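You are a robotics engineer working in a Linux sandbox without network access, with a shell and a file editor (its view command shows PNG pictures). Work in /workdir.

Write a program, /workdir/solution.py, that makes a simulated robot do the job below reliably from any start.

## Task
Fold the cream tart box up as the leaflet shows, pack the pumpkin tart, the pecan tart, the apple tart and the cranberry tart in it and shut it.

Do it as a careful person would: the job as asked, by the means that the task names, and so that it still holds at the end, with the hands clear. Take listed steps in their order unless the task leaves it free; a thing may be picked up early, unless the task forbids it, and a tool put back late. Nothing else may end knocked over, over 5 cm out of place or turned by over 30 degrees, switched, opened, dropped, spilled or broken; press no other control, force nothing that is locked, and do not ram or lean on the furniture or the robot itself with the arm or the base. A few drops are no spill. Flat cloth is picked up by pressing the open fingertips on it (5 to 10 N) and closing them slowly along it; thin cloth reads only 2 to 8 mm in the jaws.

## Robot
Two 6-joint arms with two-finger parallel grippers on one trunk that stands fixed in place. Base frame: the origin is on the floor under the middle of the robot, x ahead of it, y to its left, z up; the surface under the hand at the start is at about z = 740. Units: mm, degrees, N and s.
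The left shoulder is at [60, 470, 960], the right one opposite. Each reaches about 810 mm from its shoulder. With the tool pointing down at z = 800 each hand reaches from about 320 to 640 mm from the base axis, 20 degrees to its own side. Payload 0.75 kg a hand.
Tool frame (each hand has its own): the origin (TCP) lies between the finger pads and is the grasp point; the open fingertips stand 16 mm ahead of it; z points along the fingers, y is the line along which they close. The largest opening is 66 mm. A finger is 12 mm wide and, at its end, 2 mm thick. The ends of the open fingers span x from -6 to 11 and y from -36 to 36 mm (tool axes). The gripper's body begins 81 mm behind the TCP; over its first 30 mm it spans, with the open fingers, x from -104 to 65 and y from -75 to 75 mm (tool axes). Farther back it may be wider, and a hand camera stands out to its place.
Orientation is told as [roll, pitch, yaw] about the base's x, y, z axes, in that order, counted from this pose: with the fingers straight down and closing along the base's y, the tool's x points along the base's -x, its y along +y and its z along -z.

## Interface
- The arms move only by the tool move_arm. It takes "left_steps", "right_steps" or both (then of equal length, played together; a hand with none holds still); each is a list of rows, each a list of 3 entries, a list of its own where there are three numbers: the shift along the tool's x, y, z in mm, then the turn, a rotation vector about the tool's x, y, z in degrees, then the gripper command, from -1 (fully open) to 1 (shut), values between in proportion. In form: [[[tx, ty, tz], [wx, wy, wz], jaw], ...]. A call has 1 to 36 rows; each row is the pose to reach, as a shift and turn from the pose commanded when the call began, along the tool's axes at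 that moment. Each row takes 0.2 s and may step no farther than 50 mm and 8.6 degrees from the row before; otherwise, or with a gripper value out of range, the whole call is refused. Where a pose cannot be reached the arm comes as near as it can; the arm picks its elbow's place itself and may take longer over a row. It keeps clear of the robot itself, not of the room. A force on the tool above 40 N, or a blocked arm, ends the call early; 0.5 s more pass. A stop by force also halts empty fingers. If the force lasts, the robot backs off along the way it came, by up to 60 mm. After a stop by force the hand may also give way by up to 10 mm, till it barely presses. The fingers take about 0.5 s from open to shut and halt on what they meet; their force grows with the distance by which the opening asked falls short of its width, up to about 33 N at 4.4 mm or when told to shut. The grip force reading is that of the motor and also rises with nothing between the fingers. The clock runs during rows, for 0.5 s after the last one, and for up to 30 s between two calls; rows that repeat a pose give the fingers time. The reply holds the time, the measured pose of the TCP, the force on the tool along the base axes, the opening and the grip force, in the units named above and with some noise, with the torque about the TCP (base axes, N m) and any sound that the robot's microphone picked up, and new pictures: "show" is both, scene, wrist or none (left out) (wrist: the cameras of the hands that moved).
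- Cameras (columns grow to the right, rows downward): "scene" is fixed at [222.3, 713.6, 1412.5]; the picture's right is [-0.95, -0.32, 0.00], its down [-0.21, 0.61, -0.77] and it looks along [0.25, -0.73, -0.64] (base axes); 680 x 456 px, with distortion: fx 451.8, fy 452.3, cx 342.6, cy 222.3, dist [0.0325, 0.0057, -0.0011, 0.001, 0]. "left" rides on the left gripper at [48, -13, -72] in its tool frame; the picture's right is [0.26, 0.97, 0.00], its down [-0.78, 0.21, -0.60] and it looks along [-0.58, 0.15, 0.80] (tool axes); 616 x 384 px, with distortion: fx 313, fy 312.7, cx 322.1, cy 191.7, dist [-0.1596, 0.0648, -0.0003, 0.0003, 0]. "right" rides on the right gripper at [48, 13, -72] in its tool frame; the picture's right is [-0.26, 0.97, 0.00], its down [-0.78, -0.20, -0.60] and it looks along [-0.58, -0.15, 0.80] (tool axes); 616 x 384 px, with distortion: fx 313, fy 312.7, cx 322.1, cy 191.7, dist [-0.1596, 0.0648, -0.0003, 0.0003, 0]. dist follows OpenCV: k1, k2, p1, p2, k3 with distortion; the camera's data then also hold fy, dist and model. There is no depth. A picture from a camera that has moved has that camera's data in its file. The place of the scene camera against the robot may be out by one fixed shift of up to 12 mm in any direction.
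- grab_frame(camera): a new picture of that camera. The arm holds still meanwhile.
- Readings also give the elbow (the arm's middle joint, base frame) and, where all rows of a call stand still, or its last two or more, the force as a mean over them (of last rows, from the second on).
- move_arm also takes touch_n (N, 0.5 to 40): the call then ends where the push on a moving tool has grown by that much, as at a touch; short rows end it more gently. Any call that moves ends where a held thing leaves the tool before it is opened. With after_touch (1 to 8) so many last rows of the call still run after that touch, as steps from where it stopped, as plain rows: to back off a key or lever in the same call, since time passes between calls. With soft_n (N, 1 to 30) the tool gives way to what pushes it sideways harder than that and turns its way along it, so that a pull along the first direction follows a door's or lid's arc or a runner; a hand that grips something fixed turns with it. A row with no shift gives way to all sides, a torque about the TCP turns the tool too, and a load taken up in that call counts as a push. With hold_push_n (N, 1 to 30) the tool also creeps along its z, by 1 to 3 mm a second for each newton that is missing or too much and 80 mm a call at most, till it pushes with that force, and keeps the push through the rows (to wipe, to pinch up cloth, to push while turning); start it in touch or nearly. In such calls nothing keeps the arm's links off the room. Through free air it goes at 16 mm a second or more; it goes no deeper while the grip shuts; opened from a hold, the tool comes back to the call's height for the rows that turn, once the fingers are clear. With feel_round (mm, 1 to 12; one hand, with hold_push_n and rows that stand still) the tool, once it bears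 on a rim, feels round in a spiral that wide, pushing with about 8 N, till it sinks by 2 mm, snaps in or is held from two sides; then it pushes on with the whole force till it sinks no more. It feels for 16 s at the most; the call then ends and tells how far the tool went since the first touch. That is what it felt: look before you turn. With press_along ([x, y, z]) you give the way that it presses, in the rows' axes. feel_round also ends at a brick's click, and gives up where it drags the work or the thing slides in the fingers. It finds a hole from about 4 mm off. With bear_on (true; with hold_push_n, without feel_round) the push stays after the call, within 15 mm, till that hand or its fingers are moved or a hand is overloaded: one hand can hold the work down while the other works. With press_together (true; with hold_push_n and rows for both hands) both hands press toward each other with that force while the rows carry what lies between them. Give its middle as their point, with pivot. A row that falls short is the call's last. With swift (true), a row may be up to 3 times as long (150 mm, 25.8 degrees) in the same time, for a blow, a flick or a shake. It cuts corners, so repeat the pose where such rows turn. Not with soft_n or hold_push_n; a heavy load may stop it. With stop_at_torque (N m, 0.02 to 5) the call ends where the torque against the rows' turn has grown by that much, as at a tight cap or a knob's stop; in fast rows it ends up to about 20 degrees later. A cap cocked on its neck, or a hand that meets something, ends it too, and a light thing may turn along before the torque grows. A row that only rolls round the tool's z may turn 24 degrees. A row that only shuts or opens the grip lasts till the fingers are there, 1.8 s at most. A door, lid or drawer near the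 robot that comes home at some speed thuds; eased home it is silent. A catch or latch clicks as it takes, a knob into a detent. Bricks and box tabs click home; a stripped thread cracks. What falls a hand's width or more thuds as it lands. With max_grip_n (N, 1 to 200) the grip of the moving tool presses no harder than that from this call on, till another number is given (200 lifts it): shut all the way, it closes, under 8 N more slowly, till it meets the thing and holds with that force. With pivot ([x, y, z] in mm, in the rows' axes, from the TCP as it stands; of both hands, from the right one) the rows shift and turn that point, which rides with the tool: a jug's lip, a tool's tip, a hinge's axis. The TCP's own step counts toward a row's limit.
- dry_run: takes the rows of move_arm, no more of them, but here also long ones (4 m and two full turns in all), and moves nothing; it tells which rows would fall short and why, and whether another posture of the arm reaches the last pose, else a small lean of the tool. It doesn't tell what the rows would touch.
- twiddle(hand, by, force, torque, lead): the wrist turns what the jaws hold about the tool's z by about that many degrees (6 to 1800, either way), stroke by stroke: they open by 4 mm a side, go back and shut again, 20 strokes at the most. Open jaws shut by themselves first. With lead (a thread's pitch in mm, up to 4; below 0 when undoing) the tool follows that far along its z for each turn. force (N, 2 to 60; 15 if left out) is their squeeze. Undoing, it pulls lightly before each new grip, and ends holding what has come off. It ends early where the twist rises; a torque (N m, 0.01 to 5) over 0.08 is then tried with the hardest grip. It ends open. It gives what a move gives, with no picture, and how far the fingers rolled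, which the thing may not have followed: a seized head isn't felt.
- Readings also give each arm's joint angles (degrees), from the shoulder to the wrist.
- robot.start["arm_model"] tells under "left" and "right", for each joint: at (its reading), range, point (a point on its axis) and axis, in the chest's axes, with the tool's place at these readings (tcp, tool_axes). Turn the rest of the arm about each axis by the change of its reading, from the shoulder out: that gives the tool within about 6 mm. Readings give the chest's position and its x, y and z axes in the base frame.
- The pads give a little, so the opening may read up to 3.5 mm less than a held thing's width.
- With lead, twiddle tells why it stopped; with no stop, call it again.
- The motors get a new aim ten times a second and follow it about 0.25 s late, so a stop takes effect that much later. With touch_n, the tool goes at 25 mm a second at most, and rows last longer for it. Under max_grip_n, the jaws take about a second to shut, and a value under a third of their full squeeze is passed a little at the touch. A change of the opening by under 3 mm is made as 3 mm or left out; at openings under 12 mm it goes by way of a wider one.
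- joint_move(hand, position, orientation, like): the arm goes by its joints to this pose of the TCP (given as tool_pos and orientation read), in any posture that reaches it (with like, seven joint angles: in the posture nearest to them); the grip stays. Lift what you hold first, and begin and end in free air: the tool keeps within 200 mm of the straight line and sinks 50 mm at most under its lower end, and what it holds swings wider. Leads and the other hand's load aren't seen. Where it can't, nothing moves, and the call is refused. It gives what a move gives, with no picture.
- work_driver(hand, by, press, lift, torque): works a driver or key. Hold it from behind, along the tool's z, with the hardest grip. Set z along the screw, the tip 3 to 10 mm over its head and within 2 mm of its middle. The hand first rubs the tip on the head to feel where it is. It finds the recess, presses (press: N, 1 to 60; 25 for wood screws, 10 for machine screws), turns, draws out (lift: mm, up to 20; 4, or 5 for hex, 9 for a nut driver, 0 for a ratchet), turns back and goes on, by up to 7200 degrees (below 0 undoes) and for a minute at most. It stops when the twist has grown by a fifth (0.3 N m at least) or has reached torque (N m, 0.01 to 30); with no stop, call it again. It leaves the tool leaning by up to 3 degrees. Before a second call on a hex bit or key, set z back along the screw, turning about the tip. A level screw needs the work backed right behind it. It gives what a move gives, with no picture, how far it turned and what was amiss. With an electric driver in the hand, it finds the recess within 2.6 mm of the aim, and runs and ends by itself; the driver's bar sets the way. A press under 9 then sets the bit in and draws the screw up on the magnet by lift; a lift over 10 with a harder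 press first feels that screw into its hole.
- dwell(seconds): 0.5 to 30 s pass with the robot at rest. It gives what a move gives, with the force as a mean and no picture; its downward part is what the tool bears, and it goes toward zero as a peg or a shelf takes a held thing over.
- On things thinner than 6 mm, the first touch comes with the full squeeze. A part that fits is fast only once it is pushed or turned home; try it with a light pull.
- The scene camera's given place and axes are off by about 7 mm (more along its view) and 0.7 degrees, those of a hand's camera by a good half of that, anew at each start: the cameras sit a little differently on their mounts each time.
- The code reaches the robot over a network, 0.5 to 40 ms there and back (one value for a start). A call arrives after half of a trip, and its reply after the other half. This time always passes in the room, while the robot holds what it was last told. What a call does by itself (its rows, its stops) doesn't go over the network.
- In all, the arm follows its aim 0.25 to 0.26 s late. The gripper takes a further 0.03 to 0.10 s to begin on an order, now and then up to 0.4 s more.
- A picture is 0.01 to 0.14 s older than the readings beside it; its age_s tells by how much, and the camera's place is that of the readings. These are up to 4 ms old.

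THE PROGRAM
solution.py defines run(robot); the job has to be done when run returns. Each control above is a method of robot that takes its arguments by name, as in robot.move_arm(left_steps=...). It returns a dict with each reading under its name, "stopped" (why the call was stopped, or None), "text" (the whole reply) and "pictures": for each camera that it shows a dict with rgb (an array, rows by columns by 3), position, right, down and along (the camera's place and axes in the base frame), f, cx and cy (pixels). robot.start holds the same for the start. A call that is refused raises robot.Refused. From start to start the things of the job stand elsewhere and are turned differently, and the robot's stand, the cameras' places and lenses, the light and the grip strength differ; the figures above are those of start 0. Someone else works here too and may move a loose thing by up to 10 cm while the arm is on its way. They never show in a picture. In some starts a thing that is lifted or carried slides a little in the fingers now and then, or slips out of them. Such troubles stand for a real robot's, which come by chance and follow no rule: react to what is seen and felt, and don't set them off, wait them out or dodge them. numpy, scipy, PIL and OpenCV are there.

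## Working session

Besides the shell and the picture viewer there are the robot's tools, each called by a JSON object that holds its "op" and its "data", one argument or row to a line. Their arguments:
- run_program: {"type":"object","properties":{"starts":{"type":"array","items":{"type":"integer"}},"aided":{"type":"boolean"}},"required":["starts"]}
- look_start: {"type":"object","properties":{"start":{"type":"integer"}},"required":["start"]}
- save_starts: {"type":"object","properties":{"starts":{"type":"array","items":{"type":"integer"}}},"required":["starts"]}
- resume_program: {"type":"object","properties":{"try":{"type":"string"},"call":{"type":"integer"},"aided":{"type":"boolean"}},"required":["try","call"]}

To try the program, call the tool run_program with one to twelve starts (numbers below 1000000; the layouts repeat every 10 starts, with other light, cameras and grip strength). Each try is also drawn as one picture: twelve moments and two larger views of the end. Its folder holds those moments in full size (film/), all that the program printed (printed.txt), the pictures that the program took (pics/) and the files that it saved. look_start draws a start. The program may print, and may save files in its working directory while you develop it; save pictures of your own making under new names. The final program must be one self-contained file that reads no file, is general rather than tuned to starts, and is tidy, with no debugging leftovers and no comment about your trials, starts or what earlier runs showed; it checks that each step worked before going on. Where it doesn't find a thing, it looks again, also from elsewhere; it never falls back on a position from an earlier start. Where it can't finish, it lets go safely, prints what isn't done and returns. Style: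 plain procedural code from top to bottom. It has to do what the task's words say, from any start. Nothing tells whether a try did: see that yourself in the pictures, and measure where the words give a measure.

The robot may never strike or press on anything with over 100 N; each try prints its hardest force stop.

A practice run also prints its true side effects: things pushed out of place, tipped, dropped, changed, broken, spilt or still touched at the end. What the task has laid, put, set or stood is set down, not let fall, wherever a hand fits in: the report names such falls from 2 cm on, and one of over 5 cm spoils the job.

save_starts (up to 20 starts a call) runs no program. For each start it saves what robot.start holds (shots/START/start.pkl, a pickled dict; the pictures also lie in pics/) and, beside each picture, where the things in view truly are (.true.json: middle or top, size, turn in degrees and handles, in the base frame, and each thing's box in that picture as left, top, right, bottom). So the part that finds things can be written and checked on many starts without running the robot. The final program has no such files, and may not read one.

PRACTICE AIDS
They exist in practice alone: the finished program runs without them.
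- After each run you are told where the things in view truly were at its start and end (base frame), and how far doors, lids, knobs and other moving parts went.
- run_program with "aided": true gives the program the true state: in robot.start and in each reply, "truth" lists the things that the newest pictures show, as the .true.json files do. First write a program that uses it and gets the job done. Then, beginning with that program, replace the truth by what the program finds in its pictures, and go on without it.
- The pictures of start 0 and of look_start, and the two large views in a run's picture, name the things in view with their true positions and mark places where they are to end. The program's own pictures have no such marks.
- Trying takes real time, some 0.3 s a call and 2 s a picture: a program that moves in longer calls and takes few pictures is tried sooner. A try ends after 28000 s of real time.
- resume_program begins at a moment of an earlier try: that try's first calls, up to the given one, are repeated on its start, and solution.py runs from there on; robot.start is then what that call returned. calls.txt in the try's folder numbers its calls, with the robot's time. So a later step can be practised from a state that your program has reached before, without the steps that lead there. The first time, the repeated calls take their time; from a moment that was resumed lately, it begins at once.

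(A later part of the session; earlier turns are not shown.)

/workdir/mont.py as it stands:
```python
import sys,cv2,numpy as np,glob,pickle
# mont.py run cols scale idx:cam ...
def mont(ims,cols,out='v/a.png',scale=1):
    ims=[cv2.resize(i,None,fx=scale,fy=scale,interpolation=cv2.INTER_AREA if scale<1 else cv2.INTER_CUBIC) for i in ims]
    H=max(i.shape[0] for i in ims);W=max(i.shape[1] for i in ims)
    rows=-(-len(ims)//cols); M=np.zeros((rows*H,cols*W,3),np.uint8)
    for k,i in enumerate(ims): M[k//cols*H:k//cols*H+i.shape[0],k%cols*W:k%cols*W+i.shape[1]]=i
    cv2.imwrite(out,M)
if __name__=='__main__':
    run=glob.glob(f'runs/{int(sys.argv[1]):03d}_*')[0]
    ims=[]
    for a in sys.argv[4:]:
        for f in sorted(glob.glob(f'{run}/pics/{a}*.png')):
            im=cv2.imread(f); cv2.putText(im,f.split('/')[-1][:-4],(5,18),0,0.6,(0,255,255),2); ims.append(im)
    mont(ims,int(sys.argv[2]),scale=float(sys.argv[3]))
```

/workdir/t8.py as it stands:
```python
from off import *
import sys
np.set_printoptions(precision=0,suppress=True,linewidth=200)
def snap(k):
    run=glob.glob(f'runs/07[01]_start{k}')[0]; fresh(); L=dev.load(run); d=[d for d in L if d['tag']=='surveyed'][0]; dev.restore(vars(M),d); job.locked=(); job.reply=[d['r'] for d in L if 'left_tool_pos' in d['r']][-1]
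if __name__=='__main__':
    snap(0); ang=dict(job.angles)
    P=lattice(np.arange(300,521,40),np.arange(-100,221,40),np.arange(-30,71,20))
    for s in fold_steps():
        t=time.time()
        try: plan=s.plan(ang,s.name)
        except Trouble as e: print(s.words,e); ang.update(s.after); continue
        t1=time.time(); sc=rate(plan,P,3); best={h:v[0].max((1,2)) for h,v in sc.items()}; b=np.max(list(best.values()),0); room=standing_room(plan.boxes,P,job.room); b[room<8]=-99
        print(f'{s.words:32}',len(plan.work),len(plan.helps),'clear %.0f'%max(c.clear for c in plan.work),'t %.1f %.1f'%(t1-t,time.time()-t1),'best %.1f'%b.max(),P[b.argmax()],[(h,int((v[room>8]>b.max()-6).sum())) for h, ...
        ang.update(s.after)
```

```bash
cd /workdir && cat src/e_plan.py && cat tail_dev.py && cat go.sh s.sh
```

```text
# ---------------------------------------------------------------- laying out a step in the box's frame

ENOUGH = 18.0               # room to spare beyond this counts no more
HOVER = 90.0                # height of the fingertips before and after a step


def shape(angles, changes=()):
    """The box with some hinges changed: where its panels are, and the blocks that they fill."""
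    angles = {**angles, **dict(changes)}
    key = tuple(round(float(angles[name]), 1) for name in HINGES)
    if key not in job.cache:
        job.cache[key] = SimpleNamespace(angles=angles, places=folded(angles), blocks=dict(zip(PANELS, panel_blocks(angles))))
    return job.cache[key]


def hinge_frame(box, name):
    """A hinge's middle, the way out across it, its axis and the normal of the panel that bears it."""
    panel = PANELS[name]
    R, t = box.places[panel.parent]
    return t + R @ panel.hinge, R @ panel.outward, R @ panel.axis, R[:, 2]


def astride(hinge, out, along, flip):
    """Axes of a hand that closes across a hinge and leans outward and along it; finger flip is the outer one."""
    _, outward, axis, normal = hinge
    return turn(axis, -out) @ turn(outward, along) @ tool_axes(-normal, flip * outward)


def standing(R, width, side, point):
    """The TCP's place when this fingertip stands on the point."""
    tips = finger_points(width, side)
    lowest = (tips[tips[:, 2] == 16] @ R[2]).min()
    return np.r_[(point - R @ fingertip(width, side))[:2], point[2] - lowest]


def touching(box, name, flat, R, width, side):
    """The TCP's place when this finger lies against a panel's outside, its tip over a point of the flat blank."""
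    (Q, t), outline = box.places[name], PANELS[name].outline[:, :2]
    local = (finger_points(width, side) - fingertip(width, side)) @ R.T @ Q + [*flat, 0]
    over = ((local[:, :2] >= outline.min(0) - 0.5) & (local[:, :2] <= outline.max(0) + 0.5)).all(1)
    return t + Q @ [*flat, -CARD - local[over, 2].max(initial=0)] - R @ fingertip(width, side)


def spot(p, R, width, box, touches=(), force=NO_FORCE):
    """A waypoint, with the box as it is then and the panels that the fingers may touch."""
    return p, R, width, force, box, touches


def raised(point, height=HOVER):
    p, R, width, _, box, touches = point
    return spot(p + Z * max(0, height - (p + 16 * R[:, 2])[2]), R, width, box, touches)


def slack(way):
    """The same waypoints without a push."""
    return [(p, R, width, NO_FORCE) for p, R, width, *_ in way]


def option(cost, way, **more):
    return SimpleNamespace(cost=cost, way=way, clear=None, **more)


def clearance(choice, things=()):
    """Room between the hand and the table and those parts of the box that it is not to touch."""
    if choice.clear is None:
        choice.clear = ENOUGH
        for p, R, width, _, box, touches in choice.way:
            body, fingers = HAND_POINTS @ R.T + p, finger_points(width)[::2] @ R.T + p
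            apart = [b for name, b in box.blocks.items() if name not in touches and name != 'floor']
            choice.clear = min(choice.clear, body[:, 2].min(), distance(body, [*box.blocks.values(), *things]).min(),
                               3 * distance(fingers, [*apart, *things]).min())
            if choice.clear < 0:
                break
    return choice.clear


def placed(way, pose=None):
    Q, t = frame(job.pose if pose is None else pose)
    return [(t + Q @ p, Q @ R, width, Q @ force) for p, R, width, force, *_ in way]


def go(hand, way, **options):
    move(hand, placed(way), **options)


def reach_room(hand, choices, poses, room, stride=1):
    """For each place of the box and each choice: the room to the arm's limits and to the things around."""
    keys = sorted({*range(0, len(choices[0].way), stride), 1, len(choices[0].way) - 2, len(choices[0].way) - 1})
    P, R, width = (np.array([[c.way[k][i] for k in keys] for c in choices]) for i in range(3))
    tips = P[:, :, None] + np.stack([16 * R[..., 2] + s * width[..., None] / 2 * R[..., 1] for s in (-1, 1)], 2)
    balls = np.concatenate([P[:, :, None] + HAND_BALLS[[0, 4, 7, 9, 10], :3] @ np.swapaxes(R, -1, -2), tips], 2)
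    radii = np.r_[HAND_BALLS[[0, 4, 7, 9, 10], 3], 5, 5]
    rooms, postures = np.zeros((2, len(poses), len(choices)))
    for i, (Q, t) in enumerate(zip(*frame(poses))):
        q, free = inverse(hand, t + P @ Q.T, Q @ R)
        free = np.where(np.abs(np.diff(q, axis=2)).max((2, 3), initial=0) > 110, -99, free.min(2)) - [[0], [1]]
        free, postures[i] = np.minimum(free.max(0), ENOUGH), np.minimum(free, ENOUGH - np.array([[0], [1]])).argmax(0)
        points = t + balls[free > 0] @ Q.T
        near = (distance(points, room) - radii).min((1, 2)) - 5
        borne = np.where(points[:, :, -2:, 2] < TABLE + 7, table_depth(points[:, :, -2:]), 99).min((1, 2))
        free[free > 0] = np.minimum(free[free > 0], np.minimum(near, borne))
        rooms[i] = free
    return rooms, postures.astype(int)


def swept(way):
    balls = [hand_balls(p, R, width) for p, R, width, *_ in way]
    return [np.concatenate(part) for part in zip(*balls)]


def hold_choices(spots, boxes):
    """Ways to press the shut fingers on the floor while the box goes through these shapes."""
    choices = []
    blocks = [b for box in boxes for name, b in box.blocks.items() if name != 'floor' and b[1][2] > 4]
    for (k, (x, y)), lean, roll in itertools.product(enumerate(spots), (12, 26, 40), (0, 90, 180, 270)):
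        for heading in range(0, 360, 30):
            R = turn(Z, heading) @ turn(Y, lean) @ turn(Z, roll) @ DOWN
            down = spot(standing(R, 0, 0, np.array([x, y, 2 * CARD])), R, 0, boxes[0])
            choices.append(option(1.5 * k + lean / 15, [raised(down), down]))
    middles, radii = (np.array(part) for part in zip(*[hand_balls(*c.way[1][:3]) for c in choices]))
    for choice, gap in zip(choices, (distance(middles, blocks) - radii).min(1)):
        choice.clear = min(2 * gap, ENOUGH)
    return [c for c in choices if c.clear > 0]


HOLDING = ((slice(None), slice(-1, None)), (slice(0, 1), slice(None)), (slice(-1, None), slice(None)))


def task(work, helps=(), hands=HANDS, things=(), together=HOLDING):
    """The choices for the working hand and for the one that helps, with the gaps between them.

    helps are choices or spots on the floor to hold; together pairs the parts of two ways that run at once.
    """
    work = [c for c in work if clearance(c, things) > 0]
    if not work:
        raise Trouble('the fingers have no room')
    boxes, gaps = list({id(point[4]): point[4] for point in work[0].way}.values()), 1e3
    if helps:
        helps = [c for c in (helps if hasattr(helps[0], 'way') else hold_choices(helps, boxes[::2] + boxes[-1:])) if clearance(c) > 0]
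        if not helps:
            raise Trouble('the helping hand has no room')
        for mine, theirs in together:
            middles, radii = zip(*[swept(c.way[theirs]) for c in helps])
            gaps = np.minimum(gaps, [ball_gap((np.array(middles), radii[0]), swept(c.way[mine])) for c in work])
    return SimpleNamespace(work=work, helps=helps, gaps=gaps, boxes=boxes, hands=hands)


def standing_room(boxes, poses, room):
    """Room between the box and the things around it, and how far it is from hanging over the table's edge."""
    Q, t = frame(poses)
    points = np.vstack([t0 + np.linspace(panel.outline, np.roll(panel.outline, -1, 0), 4, endpoint=False).reshape(-1, 3) @ R.T
                        for box in boxes for (R, t0), panel in zip(box.places.values(), PANELS.values())])
    _, kept = np.unique(np.round(points / 14), axis=0, return_index=True)
    return np.minimum(distance(t[:, None] + points[kept] @ np.swapaxes(Q, 1, 2), room).min(1), table_depth(t) - 65)


def rate(plan, poses, stride=1):
    """For each place of the box the score of each hand's choices: room to spare, less their cost."""
    scores = {}
    for hand in plan.hands:
        room, posture = reach_room(hand, plan.work, poses, job.room, stride)
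        room = np.minimum(room, [c.clear for c in plan.work])
        score = np.where(room > 0, room - [c.cost for c in plan.work], -99)[..., None]
        help_posture = None
        if plan.helps:
            live = (room > 0).any(1)
            helped, help_posture = np.zeros((2, len(poses), len(plan.helps)), int)
            if live.any():
                helped[live], help_posture[live] = reach_room(OTHER[hand], plan.helps, poses[live], job.room, stride)
            helped = np.minimum(helped, [c.clear for c in plan.helps]).astype(np.float32)
            pair = np.minimum(helped[:, None], (plan.gaps - 2).astype(np.float32))
            extra = np.where(pair > 0, (pair - ENOUGH) / 2 - np.float32([c.cost for c in plan.helps]), -99)
            score = score + (extra if stride == 1 else extra.max(2, keepdims=True))
        scores[hand] = (score, posture, help_posture)
    return scores


def joints_along(hand, way, posture):
    return inverse(hand, *(np.array(part) for part in list(zip(*placed(way)))[:2]))[0][posture]


def choose(plan):
    """The hand, its way and the helping hand's way that suit the box's present place best."""
    ranked = []
    for hand, (score, posture, help_posture) in rate(plan, job.pose[None]).items():
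        for k in np.argsort(-score[0], axis=None)[:60]:
            i, j = np.unravel_index(k, score[0].shape)
            if score[0, i, j] > -40:
                ranked.append((score[0, i, j], hand, i, j, posture[0, i], plan.helps and help_posture[0, j]))
    for _, hand, i, j, posture, help_posture in sorted(ranked, key=lambda r: -r[0]):
        work, other = plan.work[i], OTHER[hand]
        chosen = SimpleNamespace(**vars(work), hand=hand, posture=posture, help=None, help_posture=help_posture)
        if not plan.helps:
            return chosen
        chosen.help = plan.helps[j].way
        mine = arm_balls(hand, joints_along(hand, work.way, posture), 0)
        theirs = arm_balls(other, joints_along(other, chosen.help, help_posture)[-1], 0)
        if min(ball_gap((mine[0][:, -5:], mine[1][-5:]), theirs).min(), ball_gap(mine, (theirs[0][-5:], theirs[1][-5:])).min()) > 10:
            return chosen
    raise Trouble('no hand reaches')


def hover(hand, way, posture):
    travel(hand, joints_along(hand, way[:1], posture)[0])


def get_ready(chosen):
    """Bring the working hand over its start and have the other one hold the box down."""
    hand, other = chosen.hand, OTHER[chosen.hand]
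    if chosen.help is None:
        park(other)
    hover(hand, chosen.way, chosen.posture)
    if chosen.help:
        job.holder = hand
        hover(other, chosen.help, chosen.help_posture)
        job.holder = other
    glance(HANDS if chosen.help else [hand])
    if chosen.help:
        p, R, *_ = chosen.help[-1]
        go(other, [chosen.help[0], (p + 15 * Z, R, 0, NO_FORCE)], step=30)
        go(other, [(p + 2 * Z, R, 0, NO_FORCE), (p, R, 0, -25 * Z)], step=8, rest=1, newtons=7)
    grip(hand, chosen.way[0][2])


def lift_off(hand, height=HOVER, back=0.0):
    """Ease the push, draw the fingers back and raise them, leaning toward the shoulder if the arm is too short."""
    a = arm[hand]
    if a.force.any():
        move(hand, [(None, None, None, NO_FORCE)], newtons=13)
    p = a.p - back * a.R[:, 2]
    up = max(0, TABLE + height - (p + 16 * a.R[:, 2])[2])
    tops = [p + up * (Z + k * unit((SHOULDER[hand] - p) * [1, 1, 0])) for k in (0, 0.2, 0.4, 0.7, 1)]
    top = next((top for top in tops if nearest_joints(hand, top, a.R, a.q)[1] > 0), tops[0])
    move(hand, [(p,), (top,)], step=30)


def let_go():
    if job.holder:
        lift_off(job.holder)
    job.holder = None

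import sys, time, glob; sys.path.insert(0,'/workdir')
import dev
TRIES=2
STOP=None
OVERRIDE=True
AB=lambda n:''.join(w[0] for w in n.split()).upper()
def true_state():
    T=job.robot.things; b=T.get('cream tart box')
    if not b: return None,{}
    p=np.array([*b['centre'][:2],b['yaw']],float); g0,g1=job.gauge
    p=np.r_[(turn(Z,g1[2]-g0[2])@((p-g0)*[1,1,0]))[:2]+g1[:2],p[2]+g1[2]-g0[2]]
    return p,{n:T['cream tart box '+n]['now'] for n in HINGES if 'cream tart box '+n in T}
def compare(label):
    if not hasattr(job,'gauge'): return
    p,A=true_state()
    if p is None: print('  ',label,job.pose,' '.join(f'{AB(n)} {job.angles[n]:.0f}' for n in HINGES if abs(job.angles[n])>1.5)); return
    bad=[n for n in A if abs(A[n]-job.angles[n])>(4 if n not in ('wall top','inner wall') else 12)]
    print('  ',label,job.pose,'err',job.pose-p,' '.join(f"{AB(n)} {job.angles[n]:.0f}/{A.get(n,np.nan):.0f}"+'!'*(n in bad) for n in HINGES if n in bad or abs(job.angles[n]-job.shown.get(n,0))>2.5),'n',job.robot.n)
    job.shown=dict(job.angles)
    return p,A,bad
_look=look
def look(ranges=None,wide=False):
    tag=job.robot.tag; job.robot.tag='look'; job.asked=(ranges,wide); job.robot.mark('look'); failed=False
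    try: views=_look(ranges,wide)
    except Trouble as e:
        if not OVERRIDE or not job.robot.things: raise
        print('   LOOK FAILED',e); views=[]; failed=True
    r=compare(f'look {len(views)}'); job.robot.tag=tag
    if OVERRIDE and r:
        p,A,bad=r
        if failed or np.abs(job.pose-p).max()>7: print('   OVERRIDE pose'); job.pose=p
        for n in bad:
            if failed or abs(A[n]-job.angles[n])>10: print('   OVERRIDE',n); job.angles[n]=A[n]
    return views
_drag=drag
def drag(path): print('   drag',path[0],path[-1],'n',job.robot.n); _drag(path)
_carry=carry
def carry(path): print('   carry',path[0],path[-1],'n',job.robot.n); _carry(path)
_choose=choose
def choose(plan):
    c=_choose(plan); print('   hand',c.hand,'cost %.1f clear %.0f'%(c.cost,c.clear),'posture',c.posture,'n',job.robot.n); return c
_tarts=look_for_tarts
def look_for_tarts(kinds):
    tag=job.robot.tag; job.robot.tag='tarts'; job.asked=kinds; job.robot.mark('tarts')
    try: _tarts(kinds)
    finally:
        job.robot.tag=tag; T=job.robot.things
        print('   tarts',*[f"{k} {in_frame(job.pose,job.tarts[k])[:2]}"+(f" err {job.tarts[k]-T[k+' tart']['centre']}" if k+' tart' in T else '') for k in kinds if k in job.tarts],'n',job.robot.n)
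_wait=wait
def wait(seconds):
    _wait(seconds)
    if seconds>=2 and job.robot.things: peek()
def peek(label='hold'):
    tag=job.robot.tag; job.robot.tag='peek'; job.robot.grab_frame(camera='scene'); job.robot.tag=tag; p,A=true_state()
    if p is not None: print('     ',label,p-job.pose,' '.join(f'{AB(n)} {A[n]:.0f}' for n in A if abs(A[n]-job.angles[n])>4),'n',job.robot.n)
_check=check
def check(step,finished):
    _check(step,finished); job.tries=getattr(job,'tries',0)+1
    if job.tries>=TRIES and not step.done(): raise Trouble('too many tries')
_lock=lock_front
def lock_front(hand):
    if job.robot.things: peek('rolled')
    c=job.clicks; r=_lock(hand); print('      clicks',job.clicks-c,'n',job.robot.n); return r
def trial(robot):
    if robot.start['time_s']>1:
        d,first=dev.find_mark(robot.start); job.angles=dict.fromkeys(PANELS,0.); steps=list_steps()[int(d['tag'][4:]):]
        dev.restore(globals(),first); dev.restore(globals(),d); job.robot,job.reply=robot,robot.start
        robot.things={**d['things'],**robot.things}; robot.n=d['n']; robot.mark('surveyed')
    else:
        begin(robot); steps=list_steps(); survey([job.first_views['scene']]); job.shown={}
        b=robot.things.get('cream tart box'); job.gauge=(np.array([*b['centre'][:2],b['yaw']],float) if b else job.pose.copy(),job.pose.copy())
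        look_for_tarts(list(FILLINGS)); allot_slots(); robot.mark('surveyed')
    try:
        while steps:
            k=21-len(steps)
            if (STOP is not None and k>=STOP) or job.reply['time_s']>2200: return
            job.tries=0; robot.tag=f's{k}'; robot.mark(f'step{k}'); print(k,steps[0].words,'n',robot.n,'t %.0f'%job.reply['time_s'])
            carry_out(steps); steps.pop(0)
    except (Trouble,robot.Refused) as e: print('GIVING UP',e); retreat()
    else: print('DONE')
    for h in HANDS: park(h)
run=dev.guarded(trial,globals())
#!/bin/bash
# go.sh [STOP]
cd /workdir; sed -e "s/^STOP=.*/STOP=${1:-None}/" tail_dev.py > v/tail.py
./build.sh v/tail.py; python -c "import solution"
#!/bin/bash
# s.sh run from_step : compact log
for r in /workdir/runs/$1*; do echo "== $(basename $r)"; awk -v f=${2:-0} '/^[0-9]+ /{k=$1; line=$0; if(k>=f) print; next} (k>=f && !/^   hand|OVERRIDE/) || /Trying|GIVING|FAILED|Trace|Error|Backing/{ if(k<f && line){print line; line=""}; print}' $r/out.txt | cut -c1-${3:-150}; done
```

```bash
cd /workdir && ./s.sh 075 7 190 | grep -v "carry\|drag" | awk '/^==/{c=0} {c++; if(c<=17) print}'
```

```text
== 075_start0
7 fold the right back ear n 322 t 556
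      hold [-0.3  0.7 -0.2] RS 89 RBE 162 n 336
   look 2 [380.7 125.2 -17.8] err [-0.5 -1.1  0.3] RBE 92/93 n 350
8 lift the inner wall n 350 t 604
      hold [-3.1  1.2 -1.1] WT 6 LFE 84 RS 89 RFE 81 n 368
   look 2 [382.3 128.  -17.4] err [ 0.2 -1.2 -0.4] WT 8/6 RS 89/89 RFE 83/80 n 379
9 fold the front wall n 379 t 653
      hold [1.8 1.1 0.2] FW 92 WT 59 IW 12 LFE 104 RFE 118 n 395
   look 2 [382.5 128.9 -17.2] err [ 1.3 -0.4 -0.2] FW 52/52 WT 39/32 IW -4/6 RS 85/85 RFE 85/86 n 408
10 roll the inner wall in and lock it n 408 t 708
   look 2 [419.7  23.7  17.7] err [ 0.6 -0.6 -0.3]  n 428
      rolled [-0.6  1.9  0.2] FW 89 WT 67 IW 106 LS 88 RFE 90 n 448
      clicks 0 n 475
   look 2 [419.9  25.5  17.3] err [ 0.8  0.3 -0.7] WT 47/37 IW 60/70 LS 88/88 n 486
      rolled [-1.4 -0.3 -0.4] FW 78 WT 5 IW 113 RFE 101 n 502
      clicks 0 n 529
== 075_start2
7 fold the right back ear n 321 t 544
      hold [-1.  -1.5 -0.1] RBE 157 n 337
   look 2 [380.5 123.  -17.3] err [ 1.3 -0.1  0.1] RBE 89/90 n 351
8 lift the inner wall n 351 t 593
      hold [ 0.7  3.  -0.2] WT 16 IW 40 n 368
   look 2 [383.2 132.5 -17.4] err [ 0.9  1.4 -0. ] WT 9/4 IW 9/18 LFE 84/83 RFE 86/86 n 379
9 fold the front wall n 379 t 639
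      hold [-0.1 -2.  -0.3] FW 95 WT 50 IW 29 LFE 125 RFE 129 n 394
   look 3 [382.7 132.1 -17.3] err [0.4 1.  0. ] FW 54/54 WT 31/26 IW 13/19 LFE 87/87 n 411
10 roll the inner wall in and lock it n 411 t 698
   look 2 [379.9 -50.4   6.2] err [-0.3  0.6 -0.4]  n 430
      rolled [ 0.2 -2.1  0.3] FW 89 WT 49 IW 108 LS 86 RS 86 n 450
      clicks 0 n 477
   look 3 [381.  -61.2   6.9] err [-0.1  0.8 -0.7] WT 37/34 IW 67/71 LS 89/88 RS 87/88 n 492
      rolled [-0.3 -1.7 -0.3] FW 78 WT 14 IW 102 RFE 104 n 509
      clicks 0 n 536
== 075_start3
7 fold the right back ear n 290 t 474
      hold [ 0.4 -0.7  0.5] RBE 156 n 305
   look 2 [359.9 125.  -17.8] err [-0.2  1.1 -0.5] RBE 89/90 n 319
8 lift the inner wall n 319 t 523
      hold [0.4 4.1 0.1] WT 17 IW 38 n 338
   look 2 [364.1 135.1 -17.2] err [1.2 1.2 0.1] WT 8/4 IW 5/17 LFE 83/82 n 349
9 fold the front wall n 349 t 573
      hold [ 0.5 -0.8 -0.3] FW 94 WT 50 IW 30 LFE 116 RFE 122 n 365
   look 2 [363.3 134.3 -17.3] err [-0.6  0.4 -0. ] FW 55/53 WT 25/26 IW 16/19 LFE 87/87 n 379
10 roll the inner wall in and lock it n 379 t 628
   look 2 [359.1 -25.3  -6.1] err [-0.9 -0.2 -0.8]  n 397
      rolled [1.5 1.7 0.7] FW 89 IW 108 n 417
      clicks 0 n 444
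   look 4 [357.2 -24.8  -4.5] err [-0.8  1.4 -0.2] FW 61/53! WT 57/33! IW -8/72! LS 88/88 RS 88/88 n 465
   look 2 [361.3 -25.    6.3] err [-0.7  0.1 -0.4] FW 55/53 WT 32/33 IW 71/72 n 483
      rolled [-0.2  1.2  0.4] FW 74 WT 8 IW 107 LFE 103 n 499
== 075_start5
7 fold the right back ear n 404 t 650
      hold [ 1.4 -0.1  0.5] RBE 158 n 418
   look 2 [359.3  25.1 -18. ] err [-0.8  0.9 -0.5] RBE 92/91 n 430
8 lift the inner wall n 430 t 692
   look 3 [361.1 150.2   5.9] err [ 0.1 -0.  -0.6]  n 455
      hold [-0.2  5.2 -0.9] WT 30 IW 25 n 473
   look 2 [358.5 157.3   5.3] err [ 0.5  0.1 -0.2] WT 10/12 IW 9/8 n 484
9 fold the front wall n 484 t 780
      hold [-0.1  0.4  0.1] FW 94 WT 61 IW 17 LFE 118 RFE 117 n 500
   look 2 [358.1 158.    5.3] err [ 0.2 -0.1 -0.2] FW 54/52 WT 45/33! IW -6/11! n 513
10 roll the inner wall in and lock it n 513 t 833
   look 2 [321.2 100.9  -6.5] err [-0.2  1.1 -0.1] WT 32/32 IW 10/11 n 532
      rolled [0.6 0.3 0.1] FW 89 WT 97 IW 58 LS 90 RS 90 RFE 90 n 551
      clicks 2 n 560
   look 4 [321.2 101.1  -6.7] err [-0.3  1.2 -0.2] FW 89/90 WT 82/78 IW 92/101 LS 90/90 LFE 87/90 RS 89/90 RFE 95/90! n 580
11 lift the lid flap n 580 t 931
== 075_start6
7 fold the right back ear n 338 t 565
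      hold [ 0.5  0.2 -0.4] RBE 156 n 352
   look 2 [379.   50.7 -17.9] err [-0.8  0.9  0.3] RBE 92/90 n 364
8 lift the inner wall n 364 t 607
   look 2 [359.  150.5   5.8] err [-1.1 -0.4 -0. ]  n 384
      hold [ 0.2  2.5 -1.3] WT 6 RS 86 n 402
   look 2 [359.9 157.3   5.5] err [-1.2 -0.6 -0.4] WT 7/5 IW -3/0 RS 85/86 n 412
      hold [ 3.1  6.9 -2.7] WT 31 IW 33 RS 92 RFE 82 n 431
   look 2 [362.7 165.6   3.7] err [-0.4 -0.3 -0.1] WT 12/13 IW 15/14 LFE 81/79 RS 90/91 RFE 83/82 n 442
9 fold the front wall n 442 t 738
      hold [-0.  -0.3 -0. ] FW 14 n 457
   look 2 [362.9 165.6   3.8] err [-0.3 -0.3 -0.1] FW 15/14 WT 21/14 IW 5/14 RS 87/87 n 471
      hold [4.1 8.4 3.9] FW 92 WT 39 IW 28 LFE 99 RFE 124 n 486
   look 3 [367.1 173.2   7.4] err [-0.1 -0.7 -0.4] FW 50/51 WT 33/19! IW 1/16! LFE 86/87 RFE 88/89 n 503
10 roll the inner wall in and lock it n 503 t 851
   look 2 [319.8  99.4  -6.3] err [-0.2 -0.6 -0.1] WT 19/19 IW 16/16 n 520
== 075_start7
7 fold the right back ear n 343 t 567
   look 2 [379.3 122.9 -18.4] err [ 1.1  0.6 -0.5]  n 364
      hold [-1.  -0.5  0.5] RBE 157 n 378
   look 2 [379.6 123.4 -18.4] err [ 0.3  1.1 -0.5] RBE 89/90 n 393
8 lift the inner wall n 393 t 653
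      hold [ 0.6  5.6 -0.1] WT 15 IW 38 n 412
   look 2 [381.6 132.  -18. ] err [ 1.3 -0.3 -0.2] WT 10/4 IW 11/17 n 421
9 fold the front wall n 421 t 700
      hold [-0.2 -0.5  0.1] FW 95 WT 43 IW 30 LFE 116 RFE 127 n 436
   look 2 [381.5 131.7 -18. ] err [ 0.2 -0.5 -0.1] FW 55/53 WT 50/22! IW -29/19! LFE 90/89 n 448
10 roll the inner wall in and lock it n 448 t 749
   look 2 [381.5 -26.6   6.1] err [-0.1  1.2 -0.1] WT 21/22 IW 18/19 n 466
      rolled [ 0.7 -2.2  0.1] FW 89 WT 36 IW 110 LS 85 RS 85 RFE 90 n 487
      clicks 0 n 514
   look 2 [381.3 -38.2   6.3] err [-0.3  0.5  0.2] WT 45/34 IW 61/71 LS 88/88 RS 87/88 n 526
   look 2 [379.7 -25.2   5.5] err [ 0.1  0.5 -0.6]  n 545
```

```bash
cd /workdir && ./s.sh 074 9 170 | grep -v "carry\|drag" | awk '/^==/{c=0} {c++; if(c<=13) print}'; ./s.sh 073 9 170 | grep -v "carry\|drag" | awk '/^==/{c=0} {c++; if(c<=10) print}'
```

```text
== 074_start0
9 fold the front wall n 380 t 650
      hold [0.8 1.  0.5] FW 60 WT 64 IW 44 LFE 103 RFE 90 n 396
   look 2 [384.2 134.4 -17.5] err [-0.1 -0.9 -0.5] FW 33/32 WT 38/36 IW 18/23 LFE 87/87 n 409
      hold [1.3 1.3 0.5] FW 66 WT 65 IW 40 LFE 102 n 425
   look 2 [383.7 135.  -17.2] err [-0.6 -0.3 -0.2] FW 37/36 WT 47/36 IW 9/24! n 437
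10 roll the inner wall in and lock it n 437 t 746
   look 2 [440.6  51.1   6. ] err [ 0.4 -0.2  0.1] WT 41/36 IW 18/24 n 456
      rolled [1.  2.7 0.9] FW 68 WT 84 IW 24 LFE 127 RFE 101 n 476
      clicks 0 n 503
   look 3 [441.5  52.3   7.2] err [ 0.3  0.1 -0.7] WT 58/50 IW 15/24 LS 85/85 RS 88/88 n 520
      rolled [2.3 4.  1.7] FW 60 WT 79 IW 37 LFE 134 RFE 132 n 539
      clicks 0 n 566
== 074_start2
9 fold the front wall n 380 t 641
      hold [ 0.9 -1.2 -0.1] FW 66 WT 16 IW 94 LFE 101 RFE 96 n 395
   look 2 [382.8 132.1 -17.3] err [0.7 0.  0.1] FW 35/35 WT 37/6! IW 20/54! n 409
      hold [-0.5 -0.9 -0.2] FW 75 WT 14 IW 95 LS 84 LFE 102 n 424
   look 2 [382.8 132.7 -17.3] err [ 0.7  0.6 -0.9] FW 41/41 WT 41/6! IW 18/55! LS 83/84 n 436
10 roll the inner wall in and lock it n 436 t 735
   look 2 [419.2  26.2  18.5] err [-0.2  0.4 -0.1] WT 6/6 IW 55/55 n 454
      rolled [1.4 2.2 2. ] FW 26 WT 13 IW 149 LS 91 RS 91 n 474
      clicks 0 n 501
   look 2 [421.3  28.4  20.2] err [ 0.9  0.6 -0.4] FW 33/32 WT 30/6! IW 67/89! LS 90/90 RS 90/91 n 514
      rolled [3.5 4.6 3.3] FW 58 IW 58 n 530
      clicks 0 n 557
== 074_start3
9 fold the front wall n 344 t 559
      hold [0.6 0.1 0.6] FW 58 WT 23 IW 94 LS 85 LFE 104 RS 86 RFE 95 n 359
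   look 2 [358.5 129.5 -18. ] err [ 0.4  0.6 -0.7] FW 31/30 WT 52/10! IW 6/54! LS 84/85 RS 85/86 n 371
      hold [1.  0.  0.6] FW 64 WT 20 IW 101 LS 92 LFE 107 RS 91 RFE 106 n 388
   look 3 [359.1 128.7 -17.8] err [ 1.1 -0.2 -0.5] FW 35/35 WT 53/10! IW 11/59! LS 92/92 LBE 83/85 RS 91/91 n 404
GIVING UP too many tries
calls 409 robot s 663.2 real s 1195 cpu 101 02:51:54
== 074_start5
9 fold the front wall n 481 t 769
      hold [-0.1  0.5  0.6] FW 12 WT 40 n 496
   look 2 [357.7 157.6   6. ] err [ 0.1 -0.6 -0.6] FW 13/12 WT 43/40 IW 3/7 n 510
      hold [ 0.3 -0.4  0.5] FW 46 WT 98 IW 18 LFE 107 RFE 98 n 526
   look 2 [358.3 158.9   6.2] err [ 0.7  0.6 -0.4] FW 23/22 WT 67/57 IW -6/8! LS 82/82 RS 86/86 RFE 84/85 n 539
GIVING UP too many tries
calls 544 robot s 871.8 real s 1576 cpu 125 02:51:35
== 074_start6
9 fold the front wall n 455 t 752
      hold [ 0.4  0.2 -0.2] FW 50 WT 100 IW 15 LS 85 LFE 107 RS 87 RFE 101 n 470
   look 2 [356.1 159.1   6.2] err [-0.6 -0.7  0.3] FW 26/25 WT 66/57 IW -6/5 LS 83/85 RS 86/87 n 482
      hold [ 0.2  0.4 -0.3] FW 55 WT 100 IW 12 LS 88 LFE 102 RFE 97 n 498
   look 2 [356.9 158.8   6.3] err [ 0.2 -1.   0.4] FW 30/29 WT 59/58 IW 3/6 LS 87/88 RS 89/89 n 513
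GIVING UP too many tries
calls 518 robot s 856.7 real s 1575 cpu 136 02:51:35
== 074_start7
9 fold the front wall n 397 t 656
      hold [ 0.4 -1.1 -0.1] FW 65 WT 17 IW 93 LFE 107 RFE 97 n 411
   look 2 [361.5 110.5 -17.8] err [0.4 0.7 0.1] FW 34/34 WT 47/6! IW 9/53! n 425
      hold [-1.2 -1.6 -0.1] FW 76 WT 14 IW 93 LFE 105 n 440
   look 2 [360.9 110.  -17.7] err [-0.2  0.3  0.1] FW 42/42 WT 48/7! IW 6/54! n 452
10 roll the inner wall in and lock it n 452 t 745
      rolled [-0.2 -0.1 -0.2] FW 82 WT 15 IW 97 LS 92 LFE 122 RS 92 RFE 89 n 472
Trying to roll the inner wall in and lock it: the right arm does not reach.
   look 2 [367.6 117.7 -18.5] err [-0.4 -0.  -0.6] FW 51/51 WT 18/7 IW 47/59 LS 90/92 RS 89/89 n 493
      rolled [-0.9  0.   0.4] FW 78 WT 3 n 512
Trying to roll the inner wall in and lock it: the right arm does not reach.
   look 2 [368.4 118.1 -18.2] err [ 0.4  0.3 -0.3] WT 28/6! IW 27/49! n 535
== 074_start9
9 fold the front wall n 363 t 610
      hold [ 0.2 -0.2  0.3] FW 58 WT 23 IW 93 LS 84 LFE 104 RS 85 RFE 99 n 378
   look 2 [365.8 138.1 -17.8] err [ 1.   0.4 -0.4] FW 31/31 WT 12/10 IW 50/53 LS 83/84 RS 84/85 n 392
      hold [0.1 0.7 0.3] FW 67 WT 20 IW 94 LFE 101 RFE 92 n 407
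   look 2 [365.6 137.6 -17.2] err [ 0.9 -1.1  0.2] FW 36/36 WT 50/10! IW 10/54! n 420
10 roll the inner wall in and lock it n 420 t 710
   look 2 [401.7  26.3  18.1] err [ 0.8  0.3 -0.5] WT 10/10 IW 54/54 n 440
      rolled [3.  4.5 2.4] WT 22 IW 104 LS 91 RS 91 n 459
      clicks 0 n 487
   look 2 [404.9  31.6  19.9] err [ 0.1  0.5 -0.7] FW 23/22 WT 57/10! IW 17/67! LS 91/91 RS 90/90 n 498
      rolled [2.6 3.1 2.7] FW 31 WT 20 IW 109 n 517
      clicks 0 n 544
== 073_start0
4 fold the left front ear n 219 t 345
Trying to fold the left front ear: the right arm was stopped: stopped in row 21 (right hand): the arm was blocked (hand on something outside); the commanded pose is now t
6 fold the left back ear n 317 t 495
Trying to fold the left back ear: the left arm was stopped: stopped in row 3 (left hand): the force on the tool passed its limit at 63 N (the readings are from after the 
9 fold the front wall n 426 t 657
      hold [0.5 0.8 0.1] FW 91 WT 46 IW 27 LFE 97 RFE 104 n 441
   look 2 [388.6 132.7 -18.9] err [-0.4 -0.6  0.1] FW 51/50 WT 30/24 IW 5/13 LFE 84/85 n 456
10 roll the inner wall in and lock it n 456 t 704
   look 4 [418.3  26.4   6.2] err [0.3 0.1 0.2]  n 479
== 073_start2
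4 fold the left front ear n 223 t 349
Trying to fold the left front ear: the right arm was stopped: stopped in row 19 (right hand): the force on the tool passed its limit at 40 N (the readings are from after 
5 fold the right front ear n 277 t 428
Trying to fold the right front ear: the right arm was stopped: stopped in row 20 (left hand): the force on the tool passed its limit at 40 N (the readings are from after 
6 fold the left back ear n 355 t 552
Trying to fold the left back ear: the left arm was stopped: stopped in row 3 (left hand): the force on the tool passed its limit at 45 N (the readings are from after the 
9 fold the front wall n 471 t 718
      hold [ 0.4 -1.6 -0. ] FW 87 WT 21 IW 59 LFE 89 n 485
   look 3 [386.3 133.6 -23.5] err [ 0.2  1.1 -0.1] FW 48/48 WT 18/9 IW 21/31 n 503
== 073_start3
4 fold the left front ear n 185 t 284
Trying to fold the left front ear: the right arm was stopped: stopped in row 22 (right hand): the arm was blocked (hand on something outside); the commanded pose is now t
6 fold the left back ear n 335 t 513
Trying to fold the left back ear: the left arm was stopped: stopped in row 3 (left hand): the force on the tool passed its limit at 48 N (the readings are from after the 
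9 fold the front wall n 443 t 667
      hold [0.7 0.6 0.6] FW 82 WT 31 IW 55 n 458
   look 3 [363.5 135.1 -17.7] err [-0.4  0.2 -0.4] FW 44/44 WT 29/14! IW 15/29! RFE 88/88 n 477
10 roll the inner wall in and lock it n 477 t 716
   look 2 [361.2  75.5  -6.1] err [ 0.5  1.6 -0.8] WT 15/14 IW 29/29 n 495
== 073_start5
5 fold the right front ear n 363 t 544
Trying to fold the right front ear: the right arm was stopped: stopped in row 4 (right hand): the arm was blocked (hand on something outside); the commanded pose is now t
Backing off: the right arm was stopped: stopped in row 4 (right hand): the arm was blocked (hand on something outside); the commanded pose is now the measured one.
9 fold the front wall n 584 t 876
      hold [-0.7  1.   0.4] FW 91 WT 50 IW 24 LFE 97 RFE 94 n 598
   look 2 [320.8 161.9   3.2] err [-0.3 -0.1 -0.3] FW 51/50 WT 23/26 IW 12/10 LFE 87/87 n 612
10 roll the inner wall in and lock it n 612 t 918
      rolled [-0.5 -0.   0.4] FW 90 WT 98 IW 59 LS 90 n 632
      clicks 2 n 647
== 073_start6
5 fold the right front ear n 325 t 497
Trying to fold the right front ear: row 2 steps farther than a row can; nothing moved.
Trying to fold the right front ear: the right arm was stopped: stopped in row 17 (right hand): the force on the tool passed its limit at 41 N (the readings are from after
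9 fold the front wall n 531 t 822
      hold [-0.6 -0.4 -0.4] FW 91 WT 26 IW 51 LFE 97 RFE 95 n 546
   look 2 [317.7 162.2   6.2] err [-0.4  1.2  0.4] FW 49/50 WT 20/11 IW 19/26 n 561
10 roll the inner wall in and lock it n 561 t 870
   look 2 [319.8  99.6  -6.4] err [-1.1  0.7 -0.2]  n 580
      rolled [ 1.3 -0.3  0.1] FW 89 IW 110 LFE 90 n 600
== 073_start7
6 fold the left back ear n 352 t 542
Trying to fold the left back ear: the left arm was stopped: stopped in row 3 (left hand): the force on the tool passed its limit at 50 N (the readings are from after the 
9 fold the front wall n 496 t 756
      hold [-0.3  0.1  0.3] FW 83 WT 20 IW 67 LFE 88 RS 83 RFE 88 n 511
   look 4 [389.8 141.3 -20.2] err [ 1.5  0.8 -0.3] FW 44/45 WT 18/8 IW 28/36 LFE 86/88 RS 83/83 RFE 75/88! n 533
10 roll the inner wall in and lock it n 533 t 811
   look 2 [380.7  99.7   5.7] err [ 1.3  1.3 -0.5] RFE 88/88 n 551
      rolled [-0.5 -0.6  0.4] FW 89 WT 25 IW 113 LS 84 n 572
      clicks 0 n 599
```

```bash
cd /workdir && cat dev.py | head -120; cat c.py | head -30; cat m.py | head -40; ls runs | tail -30
```

```text
# development wrapper: logs all calls; not part of the final program
import sys, pickle, copy, time, traceback, numpy as np
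np.set_printoptions(suppress=True,precision=1,linewidth=170)
class Proxy:
    def __init__(s,robot,G,n=0):
        s.r=robot; s.G=G; s.start=robot.start; s.Refused=robot.Refused; s.n=n; s.tag=''; s.things={}; s.fresh=set()
        s.f=open('log.pkl','wb'); s.note(robot.start,'start',{}); s.t0=time.time()
    def note(s,r,name,kw):
        if r.get('truth'):
            s.fresh={t['name'] for t in r['truth']}
            for t in r['truth']: s.things[t['name']]=t
        job=s.G['job']; d=dict(n=s.n,call=name,kw=kw,tag=s.tag,r=r)
        if r.get('pictures'): d['job']=s.snap(); d['things']=copy.deepcopy(s.things)
        pickle.dump(d,s.f); s.f.flush()
    def snap(s,full=False):
        return copy.deepcopy(({k:v for k,v in vars(s.G['job']).items() if k not in ('robot','reply','cache')+(() if full else ('first_views',))},{h:vars(a) for h,a in s.G['arm'].items()}))
    def mark(s,name):
        d=dict(n=s.n,call='mark',tag=name,job=s.snap(name=='surveyed'),things=copy.deepcopy(s.things),r={}); pickle.dump(d,s.f); s.f.flush()
        if name.startswith('step'):
            with open('marks.pkl','ab') as f: pickle.dump(dict(d,key=key(s.G['job'].reply)),f)
        if name=='surveyed': pickle.dump(d,open('surveyed.pkl','wb'))
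    def __getattr__(s,name):
        def call(**kw):
            r=getattr(s.r,name)(**kw); s.n+=1; s.note(r,name,kw); return r
        return call
def load(run):
    import glob
    if isinstance(run,int): run=glob.glob(f'/workdir/runs/{run:03d}_*')[0]
    out=[]
    with open(run+'/log.pkl','rb') as f:
        while True:
            try: out.append(pickle.load(f))
            except EOFError: return out
def key(r): return np.r_[r['time_s']/10,r['left_tool_pos'],r['right_tool_pos'],r['left_orientation'],r['right_orientation']]
def stream(path):
    with open(path,'rb') as f:
        while True:
            try: yield pickle.load(f)
            except (EOFError,pickle.UnpicklingError): return
def find_mark(start):
    import glob
    best=(1e9,None,None)
    for p in sorted(glob.glob('/workdir/runs/*/marks.pkl'))[::-1]:
        for d in stream(p):
            e=np.abs(d['key']-key(start)).max()
            if e<best[0]: best=(e,d,p)
        if best[0]<0.25: break
    print('resumed',best[2],best[1]['tag'],best[1]['n'],'off %.2f'%best[0])
    return best[1],pickle.load(open(best[2].replace('marks','surveyed'),'rb'))
def restore(G,d):
    from types import SimpleNamespace
    j,a=copy.deepcopy(d['job']); vars(G['job']).update(j); G['job'].cache={}
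    for h in a: G['arm'][h]=SimpleNamespace(**a[h])
def guarded(f,G):
    def run(robot):
        sys.stdout=open('out.txt','w',buffering=1)
        t=time.time(); c=time.process_time(); P=Proxy(robot,G)
        try: f(P)
        except Exception: traceback.print_exc(file=sys.stdout)
        print('calls',P.n,'robot s',G['job'].reply['time_s'],'real s %.0f cpu %.0f'%(time.time()-t,time.process_time()-c),time.strftime('%H:%M:%S',time.gmtime(t)))
    return run
import dev,numpy as np,sys,glob
# c.py run a b : list calls
L=dev.load(glob.glob(f'runs/{sys.argv[1]}*')[0]); a,b=int(sys.argv[2]),int(sys.argv[3]); f=lambda v:' '.join('%.0f'%x for x in v)
for d in L:
    if not a<=d['n']<=b or d['call']=='mark': continue
    r=d['r']; kw=d['kw']; h=kw.get('hand') or ('left' if 'left_steps' in kw else 'right' if 'right_steps' in kw else None)
    if h: print(d['n'],d['call'][:5],h[0],len(kw.get(h+'_steps',[])),'p',f(r[h+'_tool_pos']),'o',f(r[h+'_orientation']),'F',f(r[h+'_force']),'w %.1f'%r[h+'_opening'],r['stopped'] or '',*[l for l in r['text'].split('\n') if 'heard' in l.lower()])
    elif d['call']=='grab_frame':
        T={t['name']:t for t in r.get('truth') or []}; bx=T.get('cream tart box'); print(d['n'],'photo',kw['camera'],bx and (f(bx['centre']),bx['yaw']))
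import sys,cv2,glob,numpy as np,dev
from mont import mont
# m.py run cols scale [call numbers | tags]
run=glob.glob(f'runs/{sys.argv[1]}*')[0]; cols=int(sys.argv[2]); scale=float(sys.argv[3]); rest=sys.argv[4:]; ims=[]
for d in dev.load(run):
    for c,p in (d['r'].get('pictures') or {}).items():
        if not rest or str(d['n']) in rest or d['tag'] in rest or any('-' in x and int(x.split('-')[0])<=d['n']<=int(x.split('-')[1]) for x in rest):
            im=np.ascontiguousarray(p['rgb'][...,::-1]); cv2.putText(im,f"{d['n']} {c} {d['tag']}",(5,22),0,.8,(0,255,255),2); ims.append(im)
mont(ims,cols,scale=scale); print(len(ims))
071_start1
071_start2
071_start3
071_start4
071_start6
071_start7
071_start8
071_start9
072_start0
072_start2
072_start6
073_start0
073_start2
073_start3
073_start5
073_start6
073_start7
074_start0
074_start2
074_start3
074_start5
074_start6
074_start7
074_start9
075_start0
075_start2
075_start3
075_start5
075_start6
075_start7
```

```bash
cd /workdir && cat t16.py; cat ed.py; cat build.sh; cat src/i_place.py
```

```text
from t8 import *
snap(0); steps=list_steps()
for k in map(int,sys.argv[1:]):
    s=steps[k]; t=time.time(); p=s.nominal(); sc=s.scores(); print(s.words,len(p.work),len(p.helps),'clear',max(c.clear for c in p.work),'best',sc.max(),PLACES[sc.argmax()],'n within 6:',(sc>sc.max()-6).sum(),'t %.1f'%(time.time()-t))
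    c=min(p.work,key=lambda c:c.cost)
    if k in (9,10):
        for P,R,w,f,box,_ in c.way: print('   ',[(P+R@fingertip(w,s))[1:] for s in (1,-1)],round(w),f[1:])
def sub(p,*pairs):
    p=p if '/' in p else '/workdir/src/'+p; s=open(p).read()
    for a,b in pairs:
        assert s.count(a)==1,(p,a,s.count(a)); s=s.replace(a,b)
    open(p,'w').write(s)
def cut(p,a,b,new):
    p=p if '/' in p else '/workdir/src/'+p; s=open(p).read(); i=s.index(a); j=s.index(b,i+1) if b else len(s); open(p,'w').write(s[:i]+new+s[j:])
#!/bin/bash
# build.sh [dev tail file]
cd /workdir; cat src/[a-z]_*.py > main.py; cp main.py solution.py
if [ -n "$1" ]; then cat $1 >> solution.py; fi


# ---------------------------------------------------------------- sliding the box to where the hands reach

PLACES = lattice(np.arange(300, 521, 20), np.arange(-100, 221, 25), np.arange(-30, 71, 12))


def suits(plan, poses):
    """How well each of these places of the box suits a step."""
    score = 2 * standing_room(plan.boxes, poses, job.room) - 20
    live = score > -18
    if live.any():
        score[live] = np.minimum(score[live], np.max([s[0].max((1, 2)) for s in rate(plan, poses[live], 3).values()], 0))
    return np.where(live, score, -99)


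def standing_walls():
    return [name for name in SIDES + ('front wall',) * bool(job.locked) if 65 < job.angles[name] < 110]


def best_places(steps):
    """Places for the box, best first, that suit as many of the coming steps as can be done without moving it again."""
    places = PLACES if standing_walls() else lattice(np.arange(300, 521, 10), np.arange(-100, 221, 15), job.pose[2:])
    worst, total = np.zeros((2, len(places)))
    for k, step in enumerate(steps):
        loss = (step.scores() if places is PLACES else suits(step.nominal(), places)) - step.scores().max()
        if k and np.minimum(worst, loss).max() < -4 and not step.follows:
            break
        worst, total = np.minimum(worst, loss), total + loss
    way = np.abs(places - job.pose) @ [1 / 100, 1 / 100, 1 / 20]
    return places[np.argsort(-(worst + total / 4 - way))[:12]]


def drag_path(goal):
    """Places that the box can slide through to the goal without touching anything, or None."""
    boxes = [shape(job.angles)]
    need = min(8, standing_room(boxes, job.pose[None], job.room)[0] - 0.5)
    detours = lattice((0, -40, 40, -80), (0, -40, 40, 80), (0, -15, 15))
    for detour in detours[np.argsort(np.abs(detours).sum(1))]:
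        middle = (job.pose + goal) / 2 + detour
        path = np.vstack([np.linspace(job.pose, middle, 9)[:-1], np.linspace(middle, goal, 9)])
        if standing_room(boxes, path, job.room).min() >= need:
            return path
    return None


def follow(choices, path):
    """The hand and the choice with which it goes farthest along the path, and the places that it gets through."""
    choices, found = task(choices).work, []
    for hand in HANDS:
        room, posture = reach_room(hand, choices, path, job.room)
        room = np.minimum.accumulate(np.where(posture == posture[0], np.minimum(room, [c.clear for c in choices]), -1))
        found += [((r > 3).sum(), r[r > 3].min(initial=ENOUGH) - c.cost, hand, c.way, k) for c, r, k in zip(choices, room.T, posture[0])]
    count, _, hand, way, posture = max(found, key=lambda f: f[:2])
    if count < 3:
        raise Trouble('no hand can move the box')
    get_ready(SimpleNamespace(hand=hand, way=way, posture=posture, help=None))
    return hand, way, np.vstack([job.pose, path[1:count]])


def drag(path):
    """Press the fingertips on the floor of the flat blank and slide it along the path."""
    box, choices = shape(job.angles), []
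    for heading, lean in itertools.product(range(0, 360, 20), (0, 15, -15, 30, -30)):
        R = turn(Z, heading) @ turn(Y, lean) @ DOWN
        down = spot(standing(R, OPEN, 0, 2 * CARD * Z), R, OPEN, box)
        choices.append(option(abs(lean) / 6, [raised(down), down]))
    hand, way, path = follow(choices, path)
    p, R, *_ = way[-1]
    go(hand, [(p + 15 * Z, R, OPEN, NO_FORCE)], step=30)
    go(hand, [(p + 2 * Z, R, OPEN, NO_FORCE), (p, R, OPEN, -22 * Z)], step=8, rest=1, newtons=7)
    pulls = 6 * unit(np.diff(path, axis=0) * [1, 1, 0] + 1e-6) - 22 * Z
    move(hand, [(*placed(way[-1:], pose)[0][:3], pull) for pose, pull in zip(path[1:], pulls)], step=10, gliding=True)
    job.pose = path[-1]
    lift_off(hand)


def carry(path):
    """Take a standing wall by its faces and draw the box along the path."""
    box, choices = shape(job.angles), []
    for name, offset, slant, flip in itertools.product(standing_walls(), (0, -35, 35), LEANS, FLIPS):
        panel, (Q, t) = PANELS[name], box.places[name]
        R, tip = Q @ tool_axes(turn(Z, slant) @ -panel.outward, flip * Z), panel.hinge + 32 * panel.outward + offset * panel.axis
        down = spot(t + Q @ tip - R @ fingertip(0, 0) + 3 * Y * (name == 'front wall'), R, 26, box, family(name))
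        choices.append(option(abs(slant) / 6 + abs(offset) / 20, [raised(down), down]))
    hand, way, path = follow(choices, path)
    go(hand, way[-1:], step=14)
    grip(hand, 0, rest=1, max_grip_n=200)
    if not 1 < opening(hand) < 14:
        raise Trouble('the fingers missed the wall')
    lifted = [(way[-1][0] + 2 * Z, way[-1][1], 0, NO_FORCE)]
    move(hand, [placed(lifted, pose)[0] for pose in path], step=12, degrees=3)
    job.pose = path[-1]
    shift(hand, -2 * Z, rest=1)
    grip(hand, 26, rest=1)
    lift_off(hand)


def expect(step, angles):
    """Lay a step out for a box that comes to it with these angles; both results are worked out when first asked for."""
    step.before = dict(angles)
    step.nominal = functools.cache(lambda: step.plan(step.before, step.name, step.top))
    step.scores = functools.cache(lambda: suits(step.nominal(), PLACES))


def make_room(steps):
    """Slide the box elsewhere if the first of these steps, with those that must follow it there, cannot well be done where it is."""
    group = steps[:1] + list(itertools.takewhile(lambda step: step.follows, steps[1:]))
    for tolerance in (6, 9, 12):
        for step in group:
            expect(step, job.angles)
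        if all(suits(step.nominal(), job.pose[None])[0] > step.scores().max() - tolerance for step in group):
            return
        path = next((path for path in map(drag_path, best_places(steps)) if path is not None), None)
        if path is None or np.abs(path[-1] - path[0]).max() < 4:
            return
        (carry if standing_walls() else drag)(path)
        look(wide=True)
```

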